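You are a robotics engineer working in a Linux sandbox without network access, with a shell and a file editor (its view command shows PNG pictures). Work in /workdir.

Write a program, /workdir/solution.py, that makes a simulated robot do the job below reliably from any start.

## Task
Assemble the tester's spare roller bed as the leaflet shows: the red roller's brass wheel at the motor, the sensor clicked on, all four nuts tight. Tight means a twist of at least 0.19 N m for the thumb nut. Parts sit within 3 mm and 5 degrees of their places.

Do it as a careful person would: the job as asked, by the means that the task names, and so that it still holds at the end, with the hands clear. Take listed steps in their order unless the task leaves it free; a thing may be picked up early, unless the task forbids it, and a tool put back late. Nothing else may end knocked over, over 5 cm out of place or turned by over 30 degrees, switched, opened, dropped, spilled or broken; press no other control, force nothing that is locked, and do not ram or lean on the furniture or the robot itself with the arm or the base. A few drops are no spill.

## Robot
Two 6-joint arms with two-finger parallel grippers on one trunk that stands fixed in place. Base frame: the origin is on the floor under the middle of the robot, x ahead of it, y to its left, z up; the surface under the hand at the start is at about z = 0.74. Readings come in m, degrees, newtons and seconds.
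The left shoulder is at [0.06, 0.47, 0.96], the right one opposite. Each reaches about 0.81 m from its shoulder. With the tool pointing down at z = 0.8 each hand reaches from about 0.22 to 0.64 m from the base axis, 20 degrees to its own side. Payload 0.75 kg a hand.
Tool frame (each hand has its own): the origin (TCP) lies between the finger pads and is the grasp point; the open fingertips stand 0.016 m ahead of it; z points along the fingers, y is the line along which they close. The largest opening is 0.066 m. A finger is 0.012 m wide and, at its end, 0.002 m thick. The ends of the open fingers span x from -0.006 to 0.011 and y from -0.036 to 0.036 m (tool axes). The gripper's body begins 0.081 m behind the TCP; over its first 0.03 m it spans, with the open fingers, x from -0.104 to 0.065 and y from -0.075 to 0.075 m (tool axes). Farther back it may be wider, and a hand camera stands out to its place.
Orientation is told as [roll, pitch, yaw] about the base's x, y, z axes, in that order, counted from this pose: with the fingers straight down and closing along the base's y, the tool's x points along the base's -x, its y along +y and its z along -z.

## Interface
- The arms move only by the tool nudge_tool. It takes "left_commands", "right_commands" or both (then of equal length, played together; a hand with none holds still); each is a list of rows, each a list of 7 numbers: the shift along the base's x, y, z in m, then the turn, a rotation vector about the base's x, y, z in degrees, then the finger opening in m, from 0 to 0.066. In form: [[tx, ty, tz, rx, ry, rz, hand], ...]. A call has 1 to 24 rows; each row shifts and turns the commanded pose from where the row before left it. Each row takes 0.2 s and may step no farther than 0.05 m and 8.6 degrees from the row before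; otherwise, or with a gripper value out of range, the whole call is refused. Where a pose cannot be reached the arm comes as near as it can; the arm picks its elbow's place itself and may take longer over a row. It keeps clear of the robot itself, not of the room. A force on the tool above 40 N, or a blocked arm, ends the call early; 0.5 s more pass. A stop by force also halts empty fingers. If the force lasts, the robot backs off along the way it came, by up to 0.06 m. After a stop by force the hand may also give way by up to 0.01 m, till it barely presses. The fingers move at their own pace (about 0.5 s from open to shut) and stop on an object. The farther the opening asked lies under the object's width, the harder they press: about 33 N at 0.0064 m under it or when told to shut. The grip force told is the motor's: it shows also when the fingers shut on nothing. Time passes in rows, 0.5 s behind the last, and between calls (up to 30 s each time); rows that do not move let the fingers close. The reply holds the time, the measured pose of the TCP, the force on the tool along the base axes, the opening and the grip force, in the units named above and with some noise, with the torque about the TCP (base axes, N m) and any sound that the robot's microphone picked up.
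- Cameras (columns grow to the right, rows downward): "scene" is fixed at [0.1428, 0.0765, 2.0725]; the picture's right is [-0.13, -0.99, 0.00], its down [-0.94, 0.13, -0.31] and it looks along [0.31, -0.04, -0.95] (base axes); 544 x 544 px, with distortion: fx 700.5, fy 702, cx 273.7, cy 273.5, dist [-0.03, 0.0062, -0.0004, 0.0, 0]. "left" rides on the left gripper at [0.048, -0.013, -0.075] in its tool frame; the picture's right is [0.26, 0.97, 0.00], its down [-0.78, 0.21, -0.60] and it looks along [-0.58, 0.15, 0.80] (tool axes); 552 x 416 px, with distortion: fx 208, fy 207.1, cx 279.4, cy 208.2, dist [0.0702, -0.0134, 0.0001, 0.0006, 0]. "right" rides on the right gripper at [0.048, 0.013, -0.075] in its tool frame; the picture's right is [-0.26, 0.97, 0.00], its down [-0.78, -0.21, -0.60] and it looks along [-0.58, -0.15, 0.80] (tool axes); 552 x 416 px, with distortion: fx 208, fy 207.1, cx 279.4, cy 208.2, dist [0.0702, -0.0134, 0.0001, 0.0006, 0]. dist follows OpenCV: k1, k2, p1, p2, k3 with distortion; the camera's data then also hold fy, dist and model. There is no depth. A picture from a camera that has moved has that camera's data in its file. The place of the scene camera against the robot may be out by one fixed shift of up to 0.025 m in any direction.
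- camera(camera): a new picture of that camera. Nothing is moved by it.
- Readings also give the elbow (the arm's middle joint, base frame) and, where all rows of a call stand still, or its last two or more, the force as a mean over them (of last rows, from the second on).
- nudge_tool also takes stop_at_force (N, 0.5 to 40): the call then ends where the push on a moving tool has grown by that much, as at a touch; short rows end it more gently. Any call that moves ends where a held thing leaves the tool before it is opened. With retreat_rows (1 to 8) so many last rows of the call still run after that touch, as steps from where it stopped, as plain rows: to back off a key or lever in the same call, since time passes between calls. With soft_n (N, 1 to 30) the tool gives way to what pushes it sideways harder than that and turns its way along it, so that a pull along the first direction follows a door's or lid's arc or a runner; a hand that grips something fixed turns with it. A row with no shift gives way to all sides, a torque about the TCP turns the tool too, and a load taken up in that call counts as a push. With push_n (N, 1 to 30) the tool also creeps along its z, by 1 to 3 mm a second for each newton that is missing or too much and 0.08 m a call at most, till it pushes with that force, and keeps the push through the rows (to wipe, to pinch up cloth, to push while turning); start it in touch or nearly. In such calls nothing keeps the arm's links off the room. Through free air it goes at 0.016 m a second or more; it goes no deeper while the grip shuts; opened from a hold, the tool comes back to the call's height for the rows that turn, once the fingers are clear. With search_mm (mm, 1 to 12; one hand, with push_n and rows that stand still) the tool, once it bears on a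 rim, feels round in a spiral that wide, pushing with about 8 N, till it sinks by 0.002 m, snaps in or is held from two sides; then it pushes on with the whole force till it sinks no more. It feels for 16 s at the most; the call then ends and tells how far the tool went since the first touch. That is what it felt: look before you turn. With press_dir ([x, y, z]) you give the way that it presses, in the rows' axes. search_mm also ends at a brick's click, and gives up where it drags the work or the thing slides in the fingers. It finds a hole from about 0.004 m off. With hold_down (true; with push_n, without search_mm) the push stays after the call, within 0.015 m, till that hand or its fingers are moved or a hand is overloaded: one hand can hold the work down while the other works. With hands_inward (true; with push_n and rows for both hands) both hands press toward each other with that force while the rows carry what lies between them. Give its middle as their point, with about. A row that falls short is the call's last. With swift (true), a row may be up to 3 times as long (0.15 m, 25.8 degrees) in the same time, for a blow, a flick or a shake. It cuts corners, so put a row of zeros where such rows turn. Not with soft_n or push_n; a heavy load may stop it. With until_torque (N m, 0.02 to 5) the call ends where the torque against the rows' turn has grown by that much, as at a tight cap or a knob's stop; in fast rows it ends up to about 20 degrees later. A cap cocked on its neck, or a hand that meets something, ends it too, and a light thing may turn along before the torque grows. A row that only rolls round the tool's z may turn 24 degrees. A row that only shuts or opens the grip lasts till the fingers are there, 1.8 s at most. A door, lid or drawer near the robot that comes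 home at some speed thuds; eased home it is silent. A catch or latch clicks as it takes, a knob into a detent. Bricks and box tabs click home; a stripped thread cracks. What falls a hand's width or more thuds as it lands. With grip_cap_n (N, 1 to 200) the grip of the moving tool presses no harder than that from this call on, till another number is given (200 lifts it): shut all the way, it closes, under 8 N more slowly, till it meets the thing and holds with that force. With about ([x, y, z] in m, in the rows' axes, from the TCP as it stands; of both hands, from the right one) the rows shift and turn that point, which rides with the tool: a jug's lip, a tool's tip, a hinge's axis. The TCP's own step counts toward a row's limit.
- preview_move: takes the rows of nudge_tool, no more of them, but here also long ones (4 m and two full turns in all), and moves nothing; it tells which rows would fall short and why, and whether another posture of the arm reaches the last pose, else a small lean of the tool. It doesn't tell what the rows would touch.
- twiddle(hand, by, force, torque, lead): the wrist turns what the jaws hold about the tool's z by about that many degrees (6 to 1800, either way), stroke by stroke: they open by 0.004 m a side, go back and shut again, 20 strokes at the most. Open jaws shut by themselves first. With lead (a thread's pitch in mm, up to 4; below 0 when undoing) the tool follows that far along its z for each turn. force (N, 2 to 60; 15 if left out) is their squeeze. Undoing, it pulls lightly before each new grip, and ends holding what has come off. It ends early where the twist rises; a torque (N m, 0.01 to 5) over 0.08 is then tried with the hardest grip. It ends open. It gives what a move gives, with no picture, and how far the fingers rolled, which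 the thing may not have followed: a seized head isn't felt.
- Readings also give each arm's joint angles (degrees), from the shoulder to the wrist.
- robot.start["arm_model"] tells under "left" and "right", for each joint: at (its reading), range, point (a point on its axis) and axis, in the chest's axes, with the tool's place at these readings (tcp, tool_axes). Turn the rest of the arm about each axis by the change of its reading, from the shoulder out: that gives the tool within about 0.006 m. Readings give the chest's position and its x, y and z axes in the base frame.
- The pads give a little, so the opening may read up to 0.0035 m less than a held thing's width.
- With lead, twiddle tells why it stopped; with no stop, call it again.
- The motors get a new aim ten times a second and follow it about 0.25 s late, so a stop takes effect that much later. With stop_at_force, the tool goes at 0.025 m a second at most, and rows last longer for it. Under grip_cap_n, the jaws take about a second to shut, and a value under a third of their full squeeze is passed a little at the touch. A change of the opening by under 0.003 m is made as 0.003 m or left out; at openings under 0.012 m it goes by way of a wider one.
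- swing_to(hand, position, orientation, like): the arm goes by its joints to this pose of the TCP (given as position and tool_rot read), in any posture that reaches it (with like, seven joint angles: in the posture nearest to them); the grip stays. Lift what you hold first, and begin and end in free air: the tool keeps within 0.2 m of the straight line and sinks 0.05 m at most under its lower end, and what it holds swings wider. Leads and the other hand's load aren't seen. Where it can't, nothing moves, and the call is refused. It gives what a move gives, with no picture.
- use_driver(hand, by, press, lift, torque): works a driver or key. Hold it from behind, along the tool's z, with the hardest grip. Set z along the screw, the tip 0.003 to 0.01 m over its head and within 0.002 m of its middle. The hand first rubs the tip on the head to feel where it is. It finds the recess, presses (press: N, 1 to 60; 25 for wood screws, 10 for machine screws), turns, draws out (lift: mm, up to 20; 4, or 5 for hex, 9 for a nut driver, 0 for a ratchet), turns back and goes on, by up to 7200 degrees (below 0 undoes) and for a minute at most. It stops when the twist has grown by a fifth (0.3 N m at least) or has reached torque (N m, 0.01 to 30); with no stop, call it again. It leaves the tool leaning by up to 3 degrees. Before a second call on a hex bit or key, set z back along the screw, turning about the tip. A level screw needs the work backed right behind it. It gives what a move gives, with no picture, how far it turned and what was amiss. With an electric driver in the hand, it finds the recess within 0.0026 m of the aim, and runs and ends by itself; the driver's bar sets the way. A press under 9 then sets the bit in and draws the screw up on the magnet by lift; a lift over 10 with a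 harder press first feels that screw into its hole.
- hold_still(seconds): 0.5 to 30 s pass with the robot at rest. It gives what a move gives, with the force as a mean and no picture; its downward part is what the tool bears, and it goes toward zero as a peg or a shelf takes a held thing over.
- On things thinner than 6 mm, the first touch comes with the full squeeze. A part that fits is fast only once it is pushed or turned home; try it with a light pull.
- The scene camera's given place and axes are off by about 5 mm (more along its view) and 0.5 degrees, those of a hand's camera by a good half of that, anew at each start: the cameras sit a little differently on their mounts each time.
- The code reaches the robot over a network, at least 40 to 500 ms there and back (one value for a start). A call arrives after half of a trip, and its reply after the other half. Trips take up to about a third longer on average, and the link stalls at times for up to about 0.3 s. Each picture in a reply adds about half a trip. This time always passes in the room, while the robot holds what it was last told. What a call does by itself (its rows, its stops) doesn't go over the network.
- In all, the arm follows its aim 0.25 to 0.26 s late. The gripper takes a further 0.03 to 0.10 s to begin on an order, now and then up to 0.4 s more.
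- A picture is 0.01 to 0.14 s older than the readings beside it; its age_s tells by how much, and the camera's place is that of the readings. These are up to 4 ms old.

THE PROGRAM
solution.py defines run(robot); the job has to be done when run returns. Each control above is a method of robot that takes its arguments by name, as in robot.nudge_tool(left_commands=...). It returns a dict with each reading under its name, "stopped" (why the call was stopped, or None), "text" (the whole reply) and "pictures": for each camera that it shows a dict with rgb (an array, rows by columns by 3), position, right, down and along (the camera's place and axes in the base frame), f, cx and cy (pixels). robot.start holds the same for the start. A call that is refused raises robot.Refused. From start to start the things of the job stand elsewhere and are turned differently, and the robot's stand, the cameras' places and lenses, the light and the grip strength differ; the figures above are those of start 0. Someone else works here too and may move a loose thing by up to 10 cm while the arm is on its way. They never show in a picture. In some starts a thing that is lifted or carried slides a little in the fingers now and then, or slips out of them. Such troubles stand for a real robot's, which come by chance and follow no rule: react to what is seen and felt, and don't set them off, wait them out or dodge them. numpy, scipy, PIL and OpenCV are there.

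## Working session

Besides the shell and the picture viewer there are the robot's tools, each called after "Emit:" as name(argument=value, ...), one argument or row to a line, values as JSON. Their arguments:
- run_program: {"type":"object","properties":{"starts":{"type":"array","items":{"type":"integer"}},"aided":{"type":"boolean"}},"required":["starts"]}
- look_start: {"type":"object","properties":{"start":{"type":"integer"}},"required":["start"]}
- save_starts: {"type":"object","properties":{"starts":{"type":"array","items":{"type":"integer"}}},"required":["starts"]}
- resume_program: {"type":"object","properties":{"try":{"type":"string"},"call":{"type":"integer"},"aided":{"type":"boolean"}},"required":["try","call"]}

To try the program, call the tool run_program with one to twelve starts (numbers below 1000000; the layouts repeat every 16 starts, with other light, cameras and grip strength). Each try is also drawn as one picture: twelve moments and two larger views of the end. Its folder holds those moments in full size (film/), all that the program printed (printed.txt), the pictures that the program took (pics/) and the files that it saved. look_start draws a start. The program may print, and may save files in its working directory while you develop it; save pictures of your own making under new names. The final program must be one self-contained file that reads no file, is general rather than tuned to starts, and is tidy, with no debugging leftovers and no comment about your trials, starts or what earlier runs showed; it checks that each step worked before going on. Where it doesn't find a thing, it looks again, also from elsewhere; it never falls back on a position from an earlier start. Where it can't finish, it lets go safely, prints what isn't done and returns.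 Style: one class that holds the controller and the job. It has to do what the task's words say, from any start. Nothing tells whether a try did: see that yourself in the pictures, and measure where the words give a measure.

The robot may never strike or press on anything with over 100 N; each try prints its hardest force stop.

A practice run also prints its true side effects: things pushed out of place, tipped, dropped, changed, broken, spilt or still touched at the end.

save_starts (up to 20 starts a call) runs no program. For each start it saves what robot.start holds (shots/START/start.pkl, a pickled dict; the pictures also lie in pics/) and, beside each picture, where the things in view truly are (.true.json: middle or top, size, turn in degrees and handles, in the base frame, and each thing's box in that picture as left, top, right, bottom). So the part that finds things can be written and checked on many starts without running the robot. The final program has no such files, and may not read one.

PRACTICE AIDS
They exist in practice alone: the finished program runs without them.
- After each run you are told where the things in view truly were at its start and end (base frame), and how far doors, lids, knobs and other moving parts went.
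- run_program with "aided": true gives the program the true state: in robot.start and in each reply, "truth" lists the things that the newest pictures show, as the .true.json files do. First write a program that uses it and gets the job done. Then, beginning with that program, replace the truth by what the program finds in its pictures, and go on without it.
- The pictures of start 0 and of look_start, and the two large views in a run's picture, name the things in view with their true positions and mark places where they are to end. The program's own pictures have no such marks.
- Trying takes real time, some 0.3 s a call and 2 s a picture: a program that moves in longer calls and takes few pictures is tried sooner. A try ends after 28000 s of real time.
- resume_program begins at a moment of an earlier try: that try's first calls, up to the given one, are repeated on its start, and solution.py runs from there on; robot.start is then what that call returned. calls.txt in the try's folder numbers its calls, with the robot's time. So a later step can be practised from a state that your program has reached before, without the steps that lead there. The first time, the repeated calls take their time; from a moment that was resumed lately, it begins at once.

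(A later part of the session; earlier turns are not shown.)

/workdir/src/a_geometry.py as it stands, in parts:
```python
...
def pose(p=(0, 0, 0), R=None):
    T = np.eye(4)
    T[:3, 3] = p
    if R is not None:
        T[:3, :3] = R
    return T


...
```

Emit:
run_program(
  starts=[93,94,95,96,97,98,99,100,101,103,105,108],
  aided=true,
)

```text
start 93: the program ran to its end; ended at 1642 s after 662 calls; force stops 0; side effects: none; picture: runs/042_start93/film.png
truly, at the start (base frame, m): roller bed frame middle [0.489, -0.004, 0.77], turned -94.0 degrees; drive roller middle [0.556, 0.26, 0.759], turned -89.0 degrees; idle roller middle [0.546, 0.356, 0.759], turned -89.0 degrees; idle roller middle [0.547, 0.308, 0.759], turned -89.0 degrees; idle roller middle [0.549, 0.212, 0.759], turned -89.0 degrees; clamp bar middle [0.415, -0.436, 0.748], turned 177.0 degrees; clamp bar middle [0.619, -0.367, 0.757], turned -125.0 degrees; speed sensor middle [0.475, -0.385, 0.756], turned -94.0 degrees; thumb nut middle [0.465, -0.183, 0.751], turned 90.0 degrees; thumb nut middle [0.443, -0.235, 0.751], turned 90.0 degrees; thumb nut middle [0.485, -0.323, 0.751], turned 11.0 degrees; thumb nut middle [0.443, -0.339, 0.751], turned 90.0 degrees; clamp tray middle [0.51, -0.285, 0.746], turned -90.0 degrees
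truly, at the end (base frame, m): roller bed frame middle [0.351, -0.001, 0.77], turned -90.0 degrees; drive roller middle [0.34, 0.066, 0.772], turned -90.0 degrees; idle roller middle [0.332, -0.068, 0.772], turned -90.0 degrees; idle roller middle [0.334, -0.034, 0.772], turned -90.0 degrees; clamp bar middle [0.352, -0.28, 0.748], turned 90.0 degrees; clamp bar middle [0.394, 0.0, 0.786], turned 90.0 degrees; thumb nut middle [0.465, -0.183, 0.751], turned 90.0 degrees; thumb nut middle [0.443, -0.235, 0.751], turned 90.0 degrees; thumb nut middle [0.485, -0.323, 0.751], turned 11.0 degrees; thumb nut middle [0.443, -0.339, 0.751], turned 90.0 degrees; playmat middle [0.486, 0.512, 0.76], its own corners [[0.415, 0.606, 0.745], [0.432, 0.429, 0.746], [0.558, 0.417, 0.778], [0.546, 0.606, 0.745]], 29% lying open; mat tray middle [0.485, 0.515, 0.757], turned -90.0 degrees; clamp tray middle [0.51, -0.285, 0.746], turned -90.0 degrees; roller tray middle [0.548, 0.283, 0.748], turned -89.0 degrees

start 94: the program ran to its end; ended at 1252 s after 632 calls; force stops 0; side effects: none; picture: runs/042_start94/film.png
truly, at the start (base frame, m): roller bed frame middle [0.459, -0.05, 0.77], turned -7.0 degrees; drive roller middle [0.55, 0.204, 0.759], turned -80.0 degrees; idle roller middle [0.525, 0.297, 0.759], turned -80.0 degrees; idle roller middle [0.534, 0.25, 0.759], turned -80.0 degrees; idle roller middle [0.55, 0.156, 0.759], turned -80.0 degrees; clamp bar middle [0.527, -0.367, 0.758], turned 79.0 degrees; clamp bar middle [0.606, -0.388, 0.758], turned 78.0 degrees; speed sensor middle [0.455, -0.435, 0.756], turned -90.0 degrees; thumb nut middle [0.465, -0.233, 0.751], turned 90.0 degrees; thumb nut middle [0.443, -0.285,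 0.751], turned 90.0 degrees; thumb nut middle [0.428, -0.328, 0.751], turned 90.0 degrees; thumb nut middle [0.386, -0.398, 0.747], turned 30.0 degrees; clamp tray middle [0.51, -0.335, 0.746], turned -90.0 degrees; roller tray middle [0.538, 0.225, 0.748], turned -80.0 degrees
truly, at the end (base frame, m): roller bed frame middle [0.359, -0.008, 0.77], turned -3.0 degrees; drive roller middle [0.291, -0.015, 0.772], turned -3.0 degrees; idle roller middle [0.39, -0.026, 0.772], turned 177.0 degrees; idle roller middle [0.325, -0.025, 0.772], turned -3.0 degrees; idle roller middle [0.425, -0.03, 0.772], turned 177.0 degrees; clamp bar middle [0.361, 0.035, 0.786], turned -3.0 degrees; clamp bar middle [0.355, -0.088, 0.786], turned -3.0 degrees; speed sensor middle [0.358, -0.026, 0.765], turned -3.0 degrees; thumb nut middle [0.465, -0.233, 0.751], turned 90.0 degrees; thumb nut middle [0.263, 0.04, 0.807], turned 95.0 degrees; thumb nut middle [0.467, 0.392, 0.757], turned 178.0 degrees; thumb nut middle [0.257, -0.082, 0.807], turned 72.0 degrees; playmat middle [0.487, 0.462, 0.759], its own corners [[0.415, 0.556, 0.745], [0.433, 0.377, 0.746], [0.559, 0.367, 0.779], [0.546, 0.556, 0.745]], 28% lying open; mat tray middle [0.485, 0.465, 0.757], turned -90.0 degrees; clamp tray middle [0.51, -0.335, 0.746], turned -90.0 degrees; roller tray middle [0.538, 0.225, 0.748], turned -80.0 degrees

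start 95: the program ran to its end; ended at 1568 s after 691 calls; force stops 0; side effects: none; picture: runs/042_start95/film.png
truly, at the start (base frame, m): roller bed frame middle [0.466, -0.052, 0.77], turned 86.0 degrees; drive roller middle [0.569, 0.202, 0.759], turned -98.0 degrees; idle roller middle [0.575, 0.299, 0.759], turned -98.0 degrees; idle roller middle [0.568, 0.251, 0.759], turned -98.0 degrees; idle roller middle [0.555, 0.156, 0.759], turned -98.0 degrees; clamp bar middle [0.58, -0.335, 0.758], turned -90.0 degrees; clamp bar middle [0.675, -0.23, 0.748], turned -92.0 degrees; speed sensor middle [0.525, -0.441, 0.756], turned 116.0 degrees; thumb nut middle [0.515, -0.233, 0.751], turned 90.0 degrees; thumb nut middle [0.493, -0.285, 0.751], turned 90.0 degrees; thumb nut middle [0.539, -0.323, 0.751], turned -146.0 degrees; thumb nut middle [0.357, -0.366, 0.747], turned 138.0 degrees; clamp tray middle [0.56, -0.335, 0.746], turned -90.0 degrees; roller tray middle [0.565, 0.226, 0.748], turned -98.0 degrees
truly, at the end (base frame, m): roller bed frame middle [0.319, -0.008, 0.77], turned 90.0 degrees; drive roller middle [0.583, 0.009, 0.751], turned 11.0 degrees; idle roller middle [0.337, 0.058, 0.772], turned -90.0 degrees; idle roller middle [0.338, -0.041, 0.772], turned -90.0 degrees; idle roller middle [0.338, -0.075, 0.772], turned 90.0 degrees; clamp bar middle [0.275, -0.009, 0.786], turned -90.0 degrees; clamp bar middle [0.399, -0.008, 0.786], turned 90.0 degrees; speed sensor middle [0.337, -0.008, 0.765], turned -89.0 degrees; thumb nut middle [0.515, -0.233, 0.751], turned 90.0 degrees; thumb nut middle [0.493, -0.285, 0.751], turned 90.0 degrees; thumb nut middle [0.539, -0.323, 0.751], turned -146.0 degrees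; thumb nut middle [0.357, -0.366, 0.747], turned 138.0 degrees; playmat middle [0.536, 0.462, 0.76], its own corners [[0.465, 0.556, 0.745], [0.483, 0.378, 0.746], [0.608, 0.367, 0.778], [0.596, 0.556, 0.745]], 29% lying open; mat tray middle [0.535, 0.465, 0.757], turned -90.0 degrees; clamp tray middle [0.56, -0.335, 0.746], turned -90.0 degrees

start 96: the program ran to its end; ended at 880 s after 429 calls; force stops 0; side effects: none; picture: runs/042_start96/film.png
truly, at the start (base frame, m): roller bed frame middle [0.536, 0.032, 0.77], turned -90.0 degrees; drive roller middle [0.612, 0.284, 0.759], turned -83.0 degrees; idle roller middle [0.593, 0.379, 0.759], turned -83.0 degrees; idle roller middle [0.599, 0.331, 0.759], turned -83.0 degrees; idle roller middle [0.61, 0.236, 0.759], turned -83.0 degrees; clamp bar middle [0.58, -0.235, 0.758], turned -90.0 degrees; clamp bar middle [0.661, -0.219, 0.758], turned 108.0 degrees; speed sensor middle [0.479, -0.35, 0.756], turned -95.0 degrees; thumb nut middle [0.515, -0.133, 0.751], turned 90.0 degrees; thumb nut middle [0.493, -0.185, 0.751], turned 90.0 degrees; thumb nut middle [0.437, -0.257, 0.747], turned -140.0 degrees; thumb nut middle [0.493, -0.289, 0.751], turned 90.0 degrees; clamp tray middle [0.56, -0.235, 0.746], turned -90.0 degrees; roller tray middle [0.602, 0.306, 0.748], turned -83.0 degrees
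truly, at the end (base frame, m): roller bed frame middle [0.348, 0.02, 0.77], turned -90.0 degrees; drive roller middle [0.336, 0.087, 0.772], turned -90.0 degrees; idle roller middle [0.33, 0.052, 0.772], turned -90.0 degrees; idle roller middle [0.329, -0.014, 0.772], turned -90.0 degrees; idle roller middle [0.328, -0.047, 0.772], turned -90.0 degrees; clamp bar middle [0.391, 0.021, 0.786], turned -90.0 degrees; clamp bar middle [0.267, 0.019, 0.786], turned 90.0 degrees; speed sensor middle [0.329, 0.019, 0.765], turned -90.0 degrees; thumb nut middle [0.525, 0.012, 0.752], turned 103.0 degrees; thumb nut middle [0.39, 0.118, 0.807], turned 100.0 degrees; thumb nut middle [0.268, 0.117, 0.807], turned -86.0 degrees; thumb nut middle [0.493, -0.289, 0.751], turned 90.0 degrees; playmat middle [0.536, 0.562, 0.76], its own corners [[0.465, 0.656, 0.745], [0.482, 0.479, 0.746], [0.608, 0.467, 0.778], [0.596, 0.656, 0.745]], 29% lying open; mat tray middle [0.535, 0.565, 0.757], turned -90.0 degrees; roller tray middle [0.602, 0.306, 0.748], turned -83.0 degrees; clamp tray middle [0.56, -0.235, 0.746], turned -90.0 degrees

start 97: the program ran to its end; ended at 1317 s after 592 calls; force stops 2, the hardest at 58 N; side effects: none; picture: runs/042_start97/film.png
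truly, at the start (base frame, m): roller bed frame middle [0.515, -0.01, 0.77], turned -171.0 degrees; drive roller middle [0.529, 0.25, 0.759], turned -77.0 degrees; idle roller middle [0.5, 0.342, 0.759], turned -77.0 degrees; idle roller middle [0.511, 0.295, 0.759], turned -77.0 degrees; idle roller middle [0.533, 0.202, 0.759], turned -77.0 degrees; clamp bar middle [0.53, -0.285, 0.758], turned -90.0 degrees; clamp bar middle [0.58, -0.285, 0.758], turned -90.0 degrees; speed sensor middle [0.455, -0.385, 0.756], turned -90.0 degrees; thumb nut middle [0.465, -0.183, 0.751], turned 90.0 degrees; thumb nut middle [0.443, -0.235, 0.751], turned 90.0 degrees; thumb nut middle [0.465, -0.287, 0.751], turned 90.0 degrees; thumb nut middle [0.392, -0.339, 0.747], turned 19.0 degrees; clamp tray middle [0.51, -0.285, 0.746], turned -90.0 degrees; roller tray middle [0.517, 0.271, 0.748], turned -77.0 degrees
truly, at the end (base frame, m): roller bed frame middle [0.364, -0.024, 0.77], turned -180.0 degrees; drive roller middle [0.431, -0.013, 0.772], turned -180.0 degrees; idle roller middle [0.296, -0.006, 0.772], turned -179.0 degrees; idle roller middle [0.331, -0.007, 0.772], turned -180.0 degrees; idle roller middle [0.397, -0.005, 0.772], turned -180.0 degrees; clamp bar middle [0.365, -0.067, 0.786], turned -179.0 degrees; clamp bar middle [0.364, 0.056, 0.786], turned -180.0 degrees; speed sensor middle [0.363, -0.006, 0.765], turned 0.0 degrees; thumb nut middle [0.462, -0.066, 0.807], turned 91.0 degrees; thumb nut middle [0.443, -0.235, 0.751], turned 90.0 degrees; thumb nut middle [0.461, 0.056, 0.807], turned 114.0 degrees; thumb nut middle [0.434, -0.132, 0.752], turned -162.0 degrees; playmat middle [0.472, 0.476, 0.759], its own corners [[0.393, 0.541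, 0.745], [0.45, 0.439, 0.758], [0.57, 0.431, 0.772], [0.506, 0.572, 0.745]], 20% lying open; mat tray middle [0.483, 0.522, 0.757], turned -90.0 degrees; roller tray middle [0.517, 0.27, 0.748], turned -77.0 degrees; clamp tray middle [0.51, -0.285, 0.746], turned -90.0 degrees

start 98: the program ran to its end; ended at 702 s after 356 calls; force stops 0; side effects: none; picture: runs/042_start98/film.png
truly, at the start (base frame, m): roller bed frame middle [0.43, 0.048, 0.77], turned -103.0 degrees; drive roller middle [0.549, 0.302, 0.759], turned -82.0 degrees; idle roller middle [0.528, 0.396, 0.759], turned -82.0 degrees; idle roller middle [0.535, 0.349, 0.759], turned -82.0 degrees; idle roller middle [0.548, 0.254, 0.759], turned -82.0 degrees; clamp bar middle [0.53, -0.235, 0.758], turned -90.0 degrees; clamp bar middle [0.58, -0.235, 0.758], turned -90.0 degrees; speed sensor middle [0.455, -0.335, 0.756], turned -90.0 degrees; thumb nut middle [0.465, -0.133, 0.751], turned 90.0 degrees; thumb nut middle [0.443, -0.185, 0.751], turned 90.0 degrees; thumb nut middle [0.467, -0.268, 0.751], turned 48.0 degrees; thumb nut middle [0.303, -0.337, 0.747], turned -54.0 degrees; clamp tray middle [0.51, -0.235, 0.746], turned -90.0 degrees; roller tray middle [0.538, 0.324, 0.748], turned -82.0 degrees
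truly, at the end (base frame, m): roller bed frame middle [0.346, 0.026, 0.77], turned -90.0 degrees; drive roller middle [0.336, 0.092, 0.772], turned -90.0 degrees; idle roller middle [0.329, -0.041, 0.772], turned -90.0 degrees; idle roller middle [0.329, 0.059, 0.773], turned -91.0 degrees; idle roller middle [0.328, -0.008, 0.772], turned -90.0 degrees; clamp bar middle [0.389, 0.027, 0.787], turned -90.0 degrees; clamp bar middle [0.266, 0.027, 0.786], turned -90.0 degrees; speed sensor middle [0.328, 0.026, 0.765], turned -89.0 degrees; thumb nut middle [0.465, -0.133, 0.751], turned 90.0 degrees; thumb nut middle [0.443, -0.185, 0.751], turned 90.0 degrees; thumb nut middle [0.388, 0.124, 0.807], turned 2.0 degrees; thumb nut middle [0.266, 0.124, 0.807], turned -108.0 degrees; playmat middle [0.486, 0.562, 0.76], its own corners [[0.415, 0.656, 0.745], [0.433, 0.478, 0.746], [0.558, 0.467, 0.778], [0.546, 0.656, 0.745]], 29% lying open; mat tray middle [0.485, 0.565, 0.757], turned -90.0 degrees; roller tray middle [0.538, 0.324, 0.748], turned -82.0 degrees; clamp tray middle [0.51, -0.235, 0.746], turned -90.0 degrees

start 99: the program ran to its end; ended at 1261 s after 538 calls; force stops 0; side effects: none; picture: runs/042_start99/film.png
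truly, at the start (base frame, m): roller bed frame middle [0.502, 0.001, 0.77], turned -78.0 degrees; drive roller middle [0.564, 0.252, 0.759], turned -96.0 degrees; idle roller middle [0.567, 0.349, 0.759], turned -96.0 degrees; idle roller middle [0.562, 0.301, 0.759], turned -96.0 degrees; idle roller middle [0.551, 0.206, 0.759], turned -96.0 degrees; clamp bar middle [0.58, -0.285, 0.758], turned -90.0 degrees; clamp bar middle [0.659, -0.161, 0.758], turned -98.0 degrees; speed sensor middle [0.505, -0.385, 0.756], turned -90.0 degrees; thumb nut middle [0.515, -0.183, 0.751], turned 90.0 degrees; thumb nut middle [0.493, -0.235, 0.751], turned 90.0 degrees; thumb nut middle [0.335, -0.296, 0.747], turned -155.0 degrees; thumb nut middle [0.437, -0.327, 0.747], turned 3.0 degrees; roller tray middle [0.559, 0.276, 0.748], turned -96.0 degrees
truly, at the end (base frame, m): roller bed frame middle [0.354, -0.006, 0.77], turned -90.0 degrees; drive roller middle [0.343, 0.061, 0.772], turned -90.0 degrees; idle roller middle [0.335, 0.027, 0.772], turned -90.0 degrees; idle roller middle [0.335, -0.039, 0.772], turned -90.0 degrees; idle roller middle [0.336, -0.073, 0.772], turned -90.0 degrees; clamp bar middle [0.274, -0.006, 0.786], turned -90.0 degrees; clamp bar middle [0.397, -0.006, 0.786], turned 90.0 degrees; speed sensor middle [0.335, -0.006, 0.765], turned -91.0 degrees; thumb nut middle [0.275, 0.093, 0.807], turned 119.0 degrees; thumb nut middle [0.407, 0.4, 0.747], turned -98.0 degrees; thumb nut middle [0.397, 0.092, 0.807], turned 146.0 degrees; thumb nut middle [0.437, -0.327, 0.747], turned 3.0 degrees; playmat middle [0.536, 0.512, 0.76], its own corners [[0.465, 0.606, 0.745], [0.483, 0.428, 0.746], [0.608, 0.417, 0.778], [0.596, 0.606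, 0.745]], 29% lying open; mat tray middle [0.535, 0.515, 0.757], turned -90.0 degrees; clamp tray middle [0.56, -0.285, 0.746], turned -90.0 degrees; roller tray middle [0.559, 0.276, 0.748], turned -96.0 degrees

start 100: the program ran to its end; ended at 1105 s after 405 calls; force stops 0; side effects: none; picture: runs/042_start100/film.png
truly, at the start (base frame, m): roller bed frame middle [0.573, 0.027, 0.77], turned 5.0 degrees; drive roller middle [0.568, 0.295, 0.759], turned -87.0 degrees; idle roller middle [0.556, 0.39, 0.759], turned -87.0 degrees; idle roller middle [0.558, 0.342, 0.759], turned -87.0 degrees; idle roller middle [0.562, 0.247, 0.759], turned -87.0 degrees; clamp bar middle [0.522, -0.264, 0.758], turned -89.0 degrees; clamp bar middle [0.625, -0.26, 0.756], turned -112.0 degrees; speed sensor middle [0.348, -0.315, 0.752], turned -136.0 degrees; thumb nut middle [0.465, -0.133, 0.751], turned 90.0 degrees; thumb nut middle [0.443, -0.185, 0.751], turned 90.0 degrees; thumb nut middle [0.451, -0.226, 0.751], turned 167.0 degrees; thumb nut middle [0.353, -0.232, 0.747], turned -62.0 degrees; clamp tray middle [0.51, -0.235, 0.746], turned -90.0 degrees; roller tray middle [0.559, 0.317, 0.748], turned -87.0 degrees
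truly, at the end (base frame, m): roller bed frame middle [0.36, 0.011, 0.77], turned -1.0 degrees; drive roller middle [0.568, 0.295, 0.759], turned -87.0 degrees; idle roller middle [0.556, 0.391, 0.759], turned -87.0 degrees; idle roller middle [0.558, 0.343, 0.759], turned -87.0 degrees; idle roller middle [0.371, 0.208, 0.75], turned -121.0 degrees; clamp bar middle [0.522, -0.264, 0.758], turned -89.0 degrees; clamp bar middle [0.625, -0.26, 0.756], turned -112.0 degrees; speed sensor middle [0.376, -0.227, 0.758], turned -161.0 degrees; thumb nut middle [0.465, -0.133, 0.751], turned 90.0 degrees; thumb nut middle [0.443, -0.185, 0.751], turned 90.0 degrees; thumb nut middle [0.451, -0.226, 0.751], turned 167.0 degrees; thumb nut middle [0.351, -0.235, 0.747], turned -48.0 degrees; playmat middle [0.486, 0.562, 0.76], its own corners [[0.415, 0.656, 0.745], [0.433, 0.478, 0.746], [0.558, 0.467, 0.778], [0.546, 0.656, 0.745]], 29% lying open; mat tray middle [0.485, 0.565, 0.757], turned -90.0 degrees; roller tray middle [0.559, 0.318, 0.748], turned -87.0 degrees; clamp tray middle [0.51, -0.235, 0.746], turned -90.0 degrees

start 101: the program ran to its end; ended at 969 s after 440 calls; force stops 0; side effects: none; picture: runs/042_start101/film.png
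truly, at the start (base frame, m): roller bed frame middle [0.417, 0.027, 0.77], turned 178.0 degrees; drive roller middle [0.554, 0.239, 0.759], turned -89.0 degrees; idle roller middle [0.545, 0.334, 0.759], turned -89.0 degrees; idle roller middle [0.546, 0.286, 0.759], turned -89.0 degrees; idle roller middle [0.547, 0.19, 0.759], turned -89.0 degrees; clamp bar middle [0.524, -0.264, 0.758], turned 97.0 degrees; clamp bar middle [0.58, -0.285, 0.758], turned -90.0 degrees; speed sensor middle [0.455, -0.385, 0.756], turned -90.0 degrees; thumb nut middle [0.465, -0.183, 0.751], turned 90.0 degrees; thumb nut middle [0.443, -0.235, 0.751], turned 90.0 degrees; thumb nut middle [0.448, -0.332, 0.751], turned -92.0 degrees; thumb nut middle [0.363, -0.344, 0.747], turned -167.0 degrees; clamp tray middle [0.51, -0.285, 0.746], turned -90.0 degrees; roller tray middle [0.546, 0.261, 0.748], turned -89.0 degrees; roller bed leaflet middle [0.794, -0.107, 0.873], turned -89.0 degrees
truly, at the end (base frame, m): roller bed frame middle [0.369, -0.001, 0.77], turned -176.0 degrees; drive roller middle [0.435, 0.015, 0.772], turned -176.0 degrees; idle roller middle [0.301, 0.012, 0.772], turned -176.0 degrees; idle roller middle [0.401, 0.019, 0.772], turned -176.0 degrees; idle roller middle [0.334, 0.016, 0.772], turned -176.0 degrees; clamp bar middle [0.364, 0.079, 0.786], turned -176.0 degrees; clamp bar middle [0.372, -0.044, 0.786], turned -176.0 degrees; speed sensor middle [0.368, 0.017, 0.765], turned -175.0 degrees; thumb nut middle [0.47, -0.036, 0.807], turned 93.0 degrees; thumb nut middle [0.443, -0.235, 0.751], turned 90.0 degrees; thumb nut middle [0.461, 0.086, 0.807], turned -138.0 degrees; thumb nut middle [0.202, -0.093, 0.056], turned -103.0 degrees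; playmat middle [0.486, 0.512, 0.76], its own corners [[0.415, 0.606, 0.745], [0.432, 0.429, 0.746], [0.558, 0.417, 0.778], [0.546, 0.606, 0.745]], 29% lying open; mat tray middle [0.485, 0.515, 0.757], turned -90.0 degrees; clamp tray middle [0.51, -0.285, 0.746], turned -90.0 degrees; roller tray middle [0.546, 0.261, 0.748], turned -89.0 degrees

start 103: the program ran to its end; ended at 1944 s after 1083 calls; force stops 1, the hardest at 40 N; side effects: none; picture: runs/042_start103/film.png
truly, at the start (base frame, m): roller bed frame middle [0.591, 0.05, 0.77], turned -102.0 degrees; drive roller middle [0.559, 0.309, 0.759], turned -90.0 degrees; idle roller middle [0.551, 0.405, 0.759], turned -90.0 degrees; idle roller middle [0.551, 0.357, 0.759], turned -90.0 degrees; idle roller middle [0.552, 0.261, 0.759], turned -90.0 degrees; clamp bar middle [0.58, -0.235, 0.758], turned -90.0 degrees; clamp bar middle [0.642, -0.3, 0.758], turned -99.0 degrees; speed sensor middle [0.505, -0.335, 0.756], turned -90.0 degrees; thumb nut middle [0.515, -0.133, 0.751], turned 90.0 degrees; thumb nut middle [0.493, -0.185, 0.751], turned 90.0 degrees; thumb nut middle [0.372, -0.249, 0.747], turned 130.0 degrees; thumb nut middle [0.31, -0.261, 0.747], turned 9.0 degrees; clamp tray middle [0.56, -0.235, 0.746], turned -90.0 degrees; roller tray middle [0.551, 0.332, 0.748], turned -90.0 degrees
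truly, at the end (base frame, m): roller bed frame middle [0.341, 0.026, 0.77], turned -90.0 degrees; drive roller middle [0.331, 0.093, 0.772], turned -90.0 degrees; idle roller middle [0.323, -0.006, 0.772], turned -90.0 degrees; idle roller middle [0.323, 0.06, 0.772], turned -90.0 degrees; idle roller middle [0.323, -0.041, 0.772], turned -90.0 degrees; clamp bar middle [0.385, 0.027, 0.786], turned -90.0 degrees; clamp bar middle [0.421, -0.42, 0.746], turned -31.0 degrees; speed sensor middle [0.323, 0.026, 0.765], turned -90.0 degrees; thumb nut middle [0.515, -0.133, 0.751], turned 90.0 degrees; thumb nut middle [0.493, -0.185, 0.751], turned 90.0 degrees; thumb nut middle [0.372, -0.249, 0.747], turned 130.0 degrees; thumb nut middle [0.31, -0.261, 0.747], turned 9.0 degrees; playmat middle [0.536, 0.562, 0.76], its own corners [[0.465, 0.656, 0.745], [0.483, 0.478, 0.746], [0.608, 0.467, 0.778], [0.596, 0.656, 0.745]], 29% lying open; mat tray middle [0.535, 0.565, 0.757], turned -90.0 degrees; roller tray middle [0.551, 0.332, 0.748], turned -90.0 degrees; clamp tray middle [0.56, -0.235, 0.746], turned -90.0 degrees

start 105: the program ran to its end; ended at 1049 s after 505 calls; force stops 0; side effects: none; picture: runs/042_start105/film.png
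truly, at the start (base frame, m): roller bed frame middle [0.572, -0.105, 0.77], turned -97.0 degrees; drive roller middle [0.522, 0.129, 0.759], turned -93.0 degrees; idle roller middle [0.518, 0.225, 0.759], turned -93.0 degrees; idle roller middle [0.516, 0.177, 0.759], turned -93.0 degrees; idle roller middle [0.512, 0.081, 0.759], turned -93.0 degrees; clamp bar middle [0.58, -0.385, 0.758], turned -90.0 degrees; clamp bar middle [0.655, -0.367, 0.755], turned 90.0 degrees; speed sensor middle [0.38, -0.456, 0.752], turned 153.0 degrees; thumb nut middle [0.515, -0.283, 0.751], turned 90.0 degrees; thumb nut middle [0.493, -0.335, 0.751], turned 90.0 degrees; thumb nut middle [0.437, -0.359, 0.747], turned -6.0 degrees; thumb nut middle [0.518, -0.485, 0.751], turned 159.0 degrees; roller tray middle [0.515, 0.152, 0.748], turned -93.0 degrees; clamp tray middle [0.56, -0.385, 0.746], turned -90.0 degrees
truly, at the end (base frame, m): roller bed frame middle [0.347, -0.078, 0.77], turned -90.0 degrees; drive roller middle [0.338, -0.011, 0.772], turned -90.0 degrees; idle roller middle [0.33, -0.145, 0.772], turned -90.0 degrees; idle roller middle [0.329, -0.111, 0.772], turned -90.0 degrees; idle roller middle [0.328, -0.045, 0.772], turned -90.0 degrees; clamp bar middle [0.39, -0.078, 0.786], turned 90.0 degrees; clamp bar middle [0.267, -0.078, 0.786], turned -90.0 degrees; speed sensor middle [0.329, -0.078, 0.765], turned 91.0 degrees; thumb nut middle [0.516, -0.283, 0.751], turned 90.0 degrees; thumb nut middle [0.271, 0.015, 0.805], turned 42.0 degrees; thumb nut middle [0.437, -0.359, 0.747], turned -6.0 degrees; thumb nut middle [0.39, 0.02, 0.807], turned -169.0 degrees; red plug middle [0.345, 0.633, 0.746], turned 0.0 degrees; playmat middle [0.536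, 0.412, 0.76], its own corners [[0.465, 0.506, 0.745], [0.482, 0.329, 0.746], [0.608, 0.317, 0.778], [0.596, 0.506, 0.745]], 29% lying open; mat tray middle [0.535, 0.415, 0.757], turned -90.0 degrees; clamp tray middle [0.561, -0.385, 0.746], turned -90.0 degrees

start 108: the program ran to its end; ended at 1320 s after 599 calls; force stops 0; side effects: none; picture: runs/042_start108/film.png
truly, at the start (base frame, m): roller bed frame middle [0.537, 0.038, 0.77], turned 10.0 degrees; drive roller middle [0.561, 0.272, 0.759], turned -93.0 degrees; idle roller middle [0.559, 0.368, 0.759], turned -93.0 degrees; idle roller middle [0.556, 0.321, 0.759], turned -93.0 degrees; idle roller middle [0.551, 0.225, 0.759], turned -93.0 degrees; clamp bar middle [0.517, -0.296, 0.758], turned -75.0 degrees; clamp bar middle [0.633, -0.231, 0.746], turned 87.0 degrees; speed sensor middle [0.307, -0.311, 0.752], turned 171.0 degrees; thumb nut middle [0.465, -0.133, 0.751], turned 90.0 degrees; thumb nut middle [0.443, -0.185, 0.751], turned 90.0 degrees; thumb nut middle [0.309, -0.236, 0.747], turned 48.0 degrees; thumb nut middle [0.362, -0.24, 0.747], turned 172.0 degrees; clamp tray middle [0.51, -0.235, 0.746], turned -90.0 degrees
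truly, at the end (base frame, m): roller bed frame middle [0.367, 0.011, 0.77], turned 0.0 degrees; drive roller middle [0.3, -0.001, 0.772], turned 180.0 degrees; idle roller middle [0.401, -0.008, 0.772], turned 180.0 degrees; idle roller middle [0.334, -0.008, 0.772], turned 180.0 degrees; idle roller middle [0.434, -0.009, 0.772], turned 180.0 degrees; clamp bar middle [0.368, 0.054, 0.786], turned 0.0 degrees; clamp bar middle [0.366, -0.069, 0.786], turned 180.0 degrees; speed sensor middle [0.367, -0.007, 0.765], turned 179.0 degrees; thumb nut middle [0.465, -0.133, 0.751], turned 90.0 degrees; thumb nut middle [0.443, -0.185, 0.751], turned 90.0 degrees; thumb nut middle [0.269, -0.068, 0.807], turned 55.0 degrees; thumb nut middle [0.269, 0.054, 0.807], turned -175.0 degrees; playmat middle [0.486, 0.562, 0.76], its own corners [[0.415, 0.656, 0.745], [0.433, 0.478, 0.746], [0.558, 0.467, 0.778], [0.546, 0.656, 0.745]], 29% lying open; mat tray middle [0.485, 0.565, 0.757], turned -90.0 degrees; roller tray middle [0.555, 0.296, 0.748], turned -93.0 degrees; clamp tray middle [0.51, -0.235, 0.746], turned -90.0 degrees
```

```bash
cd /workdir; cat > dev/sx.sh <<'E'
#!/bin/bash
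# usage: sx.sh 042_start93 ... : story of setbacks and strays
for r in "$@"; do echo "== $r"; awk '/====/{cur=substr($4,1,3)} /SETBACK|STOPPED|REFUSED|STRAY|GAVE|accept|stays_seated -> False|sidestep -> -?[1-9]/||(/TRUE/&&drop){print cur": "$0} /INJECTED/{drop=1;next} !/TRUE/{drop=0}' /workdir/runs/$r/log.txt | grep -v "fit_part : dropped\|in move : stopped" | sed 's/hand out of reach, approached as far as the arm can//; s/(the readings are.*)//; s/  */ /g; s/SETBACK in //; s/; the commanded pose[^[]*/ /; s/note -> //; s/\.[0-9]* / /g; s/\.[0-9]*\]/]/g' | cut -c1-${W:-110} | head -${H:-40}; done
E
chmod +x dev/sx.sh; dev/sx.sh 042_start{93,94,95,96}
```

```text
== 042_start93
idl: 170 INJECTED DROP idle roller [-144 105 107 ]
idl: TRUE idle roller [33 1 19 ] yaw 0 tilt 11
idl: TRUE idle roller [-33 0 19 ] yaw 0 tilt 7
cla: 211 accept -> False 0 [ 655 -328 723] tilt 92
cla: 221 check_grip : the clamp bar isn't held by its middle
cla: 288 INJECTED DROP clamp bar [138 2 107 ]
cla: 338 hover : the clamp bar is out of reach
cla: 347 STRAY clamp bar 1 [ 17 -60 32 ]
cla: 349 accept -> True 0 [261 -0 792] tilt 96
cla: 352 accept -> True 0 [264 2 792] tilt 96
cla: 354 accept -> False 0 [266 43 783] tilt 95
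cla: 354 sight_part : the clamp bar has moved
cla: 363 STRAY clamp bar 1 [ 18 -60 32 ]
cla: 365 accept -> True 0 [262 4 792] tilt 95
cla: 367 accept -> True 0 [263 1 794] tilt 95
cla: 369 accept -> True 0 [266 2 795] tilt 95
cla: 372 pick : the clamp bar wasn't gripped
: 404 STRAY clamp bar 1 [ 16 -61 32 ]
cla: 406 accept -> True 0 [261 1 792] tilt 95
cla: 409 accept -> True 0 [262 1 793] tilt 95
cla: 411 accept : the clamp bar isn't where it was seen
cla: 423 STRAY clamp bar 1 [ 16 -60 32 ]
cla: 425 accept -> True 0 [262 -6 782] tilt 97
cla: 427 accept -> True 0 [262 -8 783] tilt 97
cla: 429 accept -> True 0 [262 -8 784] tilt 97
cla: 432 pick : the clamp bar wasn't gripped
cla: 455 STRAY clamp bar 1 [-20 65 32 ]
cla: 457 accept -> True 0 [385 11 799] tilt 96
cla: 460 accept -> True 0 [388 9 800] tilt 96
cla: 462 accept -> True 0 [389 9 800] tilt 96
cla: 466 pick : the clamp bar wasn't gripped
cla: 511 STRAY clamp bar 1 [ 25 -60 32 ]
cla: 514 accept -> True 0 [270 -25 782] tilt 11
cla: 516 accept : the clamp bar isn't where it was seen
cla: 528 STRAY clamp bar 1 [ 16 -60 32 ]
cla: 531 accept -> True 0 [272 1 791] tilt 8
cla: 536 accept : the clamp bar isn't where it was seen
cla: 559 STRAY clamp bar 1 [-20 64 32 ]
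cla: 561 accept -> True 0 [385 10 799] tilt 96
cla: 564 accept -> True 0 [383 10 802] tilt 96
== 042_start94
idl: 112 INJECTED DROP idle roller [ 41 109 107 ]
idl: 121 STRAY idle roller 1 [ 39 109 29 ]
idl: 123 accept -> True 0 [411 86 768 ] tilt 18
idl: 125 accept -> True 0 [411 86 767] tilt 19
idl: 127 accept -> True 0 [411 86 767] tilt 19
cla: 280 INJECTED DROP clamp bar [ 11 -75 107 ]
cla: TRUE clamp bar [ 0 61 33 ] yaw 0 tilt 0
thu: 350 INJECTED DROP thumb nut [-71 10 107 ]
thu: TRUE thumb nut [-101 10 7 ] yaw 21 tilt 180
thu: TRUE thumb nut [-96 -60 54 ] yaw 75 tilt 0
thu: 359 STRAY thumb nut 1 [-102 10 30 ]
thu: 361 accept -> True 0 [260 -4 768] tilt 0
thu: 363 accept -> True 0 [260 -6 767] tilt 0
thu: 365 accept -> True 0 [260 -6 765] tilt 1
thu: 446 fit_part : the thumb nut won't go on
thu: 551 fit_part : the thumb nut won't go on
== 042_start95
t51: 43 STOPPED stopped in row 4 (right hand): the arm was blocked ['persist', 'bring_frame_near', 'pull_frame
sen: 69 INJECTED DROP sensor [ 0 4 107 ]
sen: TRUE speed sensor [ 0 0 13 ] yaw -179 tilt 0
sen: 78 STRAY sensor 1 [ 2 1 38 ]
sen: 80 accept -> True 0 [342 -7 772 ] tilt 1
sen: 82 accept -> True 0 [342 -7 775] tilt 0
sen: 84 accept -> True 0 [342 -7 775] tilt 1
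red: 117 INJECTED DROP red roller [ 35 -79 107 ]
red: 127 hover : the red roller is out of reach
red: 131 hover : the red roller is out of reach
red: 181 find : no red roller was found
red: 186 hover : the red roller is out of reach
idl: 273 accept : the idle roller isn't where it was seen
idl: 278 STRAY idle roller 1 [ 34 -14 29 ]
idl: 280 accept -> True 0 [348 24 796] tilt 19
idl: 282 accept : the idle roller isn't where it was seen
idl: 287 STRAY idle roller 1 [ 34 -14 29 ]
idl: 289 accept -> True 0 [343 27 781] tilt 12
idl: 292 accept : the idle roller isn't where it was seen
: 318 STRAY idle roller 1 [32 17 29 ]
idl: 320 accept -> True 0 [341 24 785] tilt 12
idl: 323 accept -> True 0 [339 26 783] tilt 10
idl: 325 accept -> True 0 [339 26 783] tilt 9
idl: 333 sight_held : the idle roller doesn't sit in the hand as it should
cla: 458 pick : the fingers don't get down to the clamp bar
cla: 492 stays_seated : the frame isn't where it was seen
cla: 523 find : no clamp bar was found
: 548 STRAY clamp bar 1 [-116 41 32 ]
cla: 551 accept -> True 0 [ 301 -113 786 ] tilt 81
cla: 553 accept -> False 0 [ 345 -120 807] tilt 83
cla: 553 sight_part : the clamp bar has moved
cla: 559 STRAY clamp bar 1 [-116 41 32 ]
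cla: 562 accept -> True 0 [ 298 -111 774] tilt 86
cla: 564 accept -> True 0 [ 297 -111 774] tilt 86
cla: 566 accept -> True 0 [ 297 -110 774 ] tilt 86
cla: 568 pick : the clamp bar wasn't gripped
cla: 575 STRAY clamp bar 1 [-116 39 32]
cla: 578 accept -> False 0 [ 317 -117 804] tilt 81
cla: 581 accept -> True 0 [ 322 -111 800] tilt 32
cla: 583 accept -> True 0 [ 321 -108 797] tilt 33
== 042_start96
red: 87 INJECTED DROP red roller [-78 21 107 ]
red: TRUE drive roller [-68 24 24 ] yaw 3 tilt 28
red: 96 STRAY red roller 1 [-67 16 29 ]
red: 98 accept -> True 0 [343 92 774 ] tilt 13
red: 100 accept -> True 0 [344 92 774] tilt 14
red: 102 accept -> True 0 [343 92 774] tilt 14
cla: 228 INJECTED DROP clamp bar [ 52 96 107 ]
cla: TRUE clamp bar [47 97 6 ] yaw 1 tilt 0
cla: 237 STRAY clamp bar 1 [49 96 32 ]
cla: 240 accept -> True 0 [426 -26 762 ] tilt 4
cla: 242 accept -> True 0 [426 -27 761] tilt 5
cla: 244 accept -> False 0 [426 -5 761 ] tilt 7
cla: 244 sight_part : the clamp bar has moved
cla: 249 STRAY clamp bar 1 [49 95 32 ]
cla: 252 accept -> True 0 [426 -26 762] tilt 1
cla: 254 accept -> True 0 [426 -26 762] tilt 1
cla: 256 accept -> True 0 [426 -26 764 ] tilt 1
thu: 371 INJECTED DROP thumb nut [ 16 108 107 ]
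thu: TRUE thumb nut [-97 -61 54 ] yaw 4 tilt 0
```

```bash
cd /workdir; sed -i 's/|accept|/|accept -> False|/' dev/sx.sh; H=26 dev/sx.sh 042_start{97,98,99,100,101,103,105,108}
```

```text
== 042_start97
sen: 75 INJECTED DROP sensor [ 0 0 107 ]
sen: TRUE speed sensor [63 28 10 ] yaw 138 tilt 90
sen: 88 STRAY sensor 1 [63 31 38 ]
idl: 210 INJECTED DROP idle roller [ -9 -86 107 ]
idl: TRUE idle roller [-51 -87 22 ] yaw -122 tilt 148
idl: TRUE idle roller [-34 -0 19 ] yaw 0 tilt 4
idl: 223 STRAY idle roller 1 [-31 21 29 ]
idl: 229 accept : the idle roller isn't where it was seen
idl: 264 accept -> False 0 [526 436 755] tilt 0
idl: 274 pick : the idle roller wasn't gripped
idl: 288 sidestep -> 9
idl: 291 STOPPED stopped in row 4 (left hand): the force on the tool passed its limit at 58 N (the readings ar
idl: 308 accept : the idle roller isn't where it was seen
: 337 STRAY idle roller 1 [32 20 29 ]
idl: 344 accept : the idle roller isn't where it was seen
idl: 361 pick : the idle roller wasn't gripped
idl: 379 pick : the idle roller wasn't gripped
idl: 413 sidestep -> 9
idl: 416 STOPPED stopped in row 4 (left hand): the force on the tool passed its limit at 57 N (the readings ar
idl: 431 sidestep -> 9
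thu: 550 INJECTED DROP thumb nut [-82 116 107 ]
thu: TRUE thumb nut [-98 -61 54 ] yaw -66 tilt 0
== 042_start98
red: 84 INJECTED DROP red roller [-80 20 107 ]
red: TRUE drive roller [-82 19 27 ] yaw 0 tilt 18
red: 93 STRAY red roller 1 [-81 11 29 ]
idl: 128 INJECTED DROP idle roller [-81 34 107 ]
idl: TRUE idle roller [-85 30 29 ] yaw -30 tilt 35
idl: 137 STRAY idle roller 1 [-86 29 29 ]
idl: 141 sidestep -> 9
thu: 303 accept : the thumb nut isn't where it was seen
thu: 321 INJECTED DROP thumb nut [ -2 98 107 ]
thu: TRUE thumb nut [-98 -61 54 ] yaw -18 tilt 0
thu: 330 STRAY thumb nut 1 [ -4 101 30 ]
== 042_start99
idl: 120 INJECTED DROP idle roller [-134 121 107 ]
idl: 192 INJECTED DROP idle roller [-63 80 107 ]
idl: TRUE idle roller [-33 0 19 ] yaw 0 tilt 13
idl: TRUE idle roller [33 0 19 ] yaw 0 tilt 12
idl: TRUE idle roller [-71 80 41 ] yaw 66 tilt 22
idl: 206 STRAY idle roller 1 [-71 87 29 ]
cla: 298 STOPPED stopped in row 6 (right hand): the held thing left the tool ['fetch', 'pick', 'move', 'send']
thu: 381 INJECTED DROP thumb nut [-38 74 107 ]
thu: TRUE thumb nut [-99 -60 54 ] yaw -151 tilt 0
thu: 394 STRAY thumb nut 1 [-50 99 30 ]
thu: 492 fit_part : the thumb nut won't go on
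== 042_start100
t58: 42 STOPPED stopped in row 4 (left hand): the arm was blocked ['persist', 'bring_frame_near', 'pull_frame'
sen: 87 INJECTED DROP sensor [ -2 -96 107 ]
sen: 102 accept : the sensor isn't where it was seen
sen: 130 STRAY sensor 1 [87 58 38 ]
sen: 136 accept : the sensor isn't where it was seen
sen: 187 find : no sensor was found
sen: 192 STRAY sensor 1 [-85 97 38 ]
sen: 197 sidestep -> 6
sen: 199 accept : the sensor isn't where it was seen
sen: 205 STRAY sensor 1 [-94 60 38 ]
sen: 217 pick : the sensor wasn't gripped
sen: 301 hover : the sensor is out of reach
sen: 334 pick : the fingers don't get down to the sensor
sen: 360 accept : the sensor isn't where it was seen
sen: 396 sidestep -> -6
sen: 398 accept : the sensor isn't where it was seen
sen: 398 GAVE UP 0 the sensor isn't where it was seen
== 042_start101
t54: 42 STOPPED stopped in row 4 (right hand): the held thing left the tool ['persist', 'bring_frame_near', 'p
sen: 64 INJECTED DROP sensor [ -6 61 107 ]
sen: TRUE speed sensor [-6 59 39 ] yaw 165 tilt 0
sen: 73 STRAY sensor 1 [-90 -62 38 ]
sen: 79 accept : the sensor isn't where it was seen
sen: 84 STRAY sensor 1 [ 43 -60 38 ]
sen: 96 STOPPED stopped in row 6 (left hand): the held thing left the tool ['fetch', 'pick', 'move', 'send']
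: 125 STRAY sensor 1 [43 60 38 ]
sen: 134 pick : the fingers don't get down to the sensor
sen: 139 STRAY sensor 1 [-11 60 38 ]
red: 178 INJECTED DROP red roller [-86 -27 107 ]
red: TRUE drive roller [-88 -21 29 ] yaw 14 tilt 14
red: 187 STRAY red roller 1 [-85 -27 29 ]
thu: 361 INJECTED DROP thumb nut [-31 130 107 ]
thu: 399 accept : the thumb nut isn't where it was seen
== 042_start103
idl: 113 INJECTED DROP idle roller [-95 47 107 ]
idl: TRUE idle roller [-80 45 34 ] yaw 40 tilt 79
idl: 122 STRAY idle roller 1 [-81 43 29 ]
idl: 159 INJECTED DROP idle roller [-52 47 107 ]
idl: TRUE idle roller [-52 45 36 ] yaw 2 tilt 11
idl: TRUE idle roller [-34 0 19 ] yaw 0 tilt 68
idl: 168 STRAY idle roller 1 [-49 47 29 ]
cla: 284 stays_seated : the frame isn't where it was seen
cla: 293 sidestep -> 5
cla: 377 fit_part : the clamp bar won't go on
cla: 478 fit_part : the clamp bar won't go on
cla: 519 pick : the fingers don't get down to the clamp bar
cla: 531 STOPPED stopped in row 5 (right hand): the force on the tool passed its limit at 40 N (the readings a
cla: 628 fit_part : the clamp bar won't go on
cla: 752 fit_part : the clamp bar won't go on
cla: 846 fit_part : the clamp bar won't go on
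cla: 949 fit_part : the clamp bar won't go on
cla: 987 sidestep -> -5
cla: 1070 fit_part : the clamp bar won't go on
cla: 1070 GAVE UP 5 the clamp bar won't go on
== 042_start105
sen: 71 accept : the sensor isn't where it was seen
sen: 80 STRAY clamp bar 1 [ 21 -60 32 ]
sen: 93 INJECTED DROP sensor [ 75 18 107 ]
sen: TRUE speed sensor [78 16 12 ] yaw -164 tilt 0
sen: 106 STRAY sensor 1 [81 16 38 ]
sen: 106 STRAY clamp bar 1 [ 21 -61 32 ]
cla: 245 pick : the clamp bar wasn't gripped
cla: 255 STRAY clamp bar 1 [ 20 -60 32 ]
cla: 264 pick : the clamp bar wasn't gripped
cla: 274 STRAY clamp bar 1 [ 20 -60 32 ]
cla: 279 accept : the clamp bar isn't where it was seen
cla: 325 INJECTED DROP clamp bar [115 136 107 ]
cla: 343 sidestep -> 5
thu: 437 INJECTED DROP thumb nut [121 78 107 ]
== 042_start108
red: 92 INJECTED DROP red roller [ 22 101 107 ]
red: 101 STRAY red roller 1 [ -6 106 29 ]
idl: 190 INJECTED DROP idle roller [127 125 107 ]
idl: TRUE idle roller [34 -1 20 ] yaw -180 tilt 7
idl: TRUE idle roller [-33 -0 19 ] yaw -180 tilt 7
idl: 203 sidestep -> 9
cla: 307 INJECTED DROP clamp bar [ 1 -60 107 ]
cla: TRUE clamp bar [ 1 61 33 ] yaw 0 tilt 0
cla: TRUE clamp bar [ -1 -60 35 ] yaw 0 tilt 8
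cla: 329 STRAY clamp bar 1 [43 67 32 ]
cla: 336 accept -> False 0 [358 56 801] tilt 102
cla: 336 sight_part : the clamp bar has moved
cla: 354 STRAY clamp bar 1 [45 67 32 ]
cla: 360 accept : the clamp bar isn't where it was seen
cla: 408 hover : the clamp bar is out of reach
cla: 437 STRAY clamp bar 1 [17 57 32 ]
cla: 443 accept : the clamp bar isn't where it was seen
cla: 475 pick : the clamp bar wasn't gripped
cla: 502 hover : the clamp bar is out of reach
cla: 519 STRAY clamp bar 1 [ 13 -54 32 ]
```

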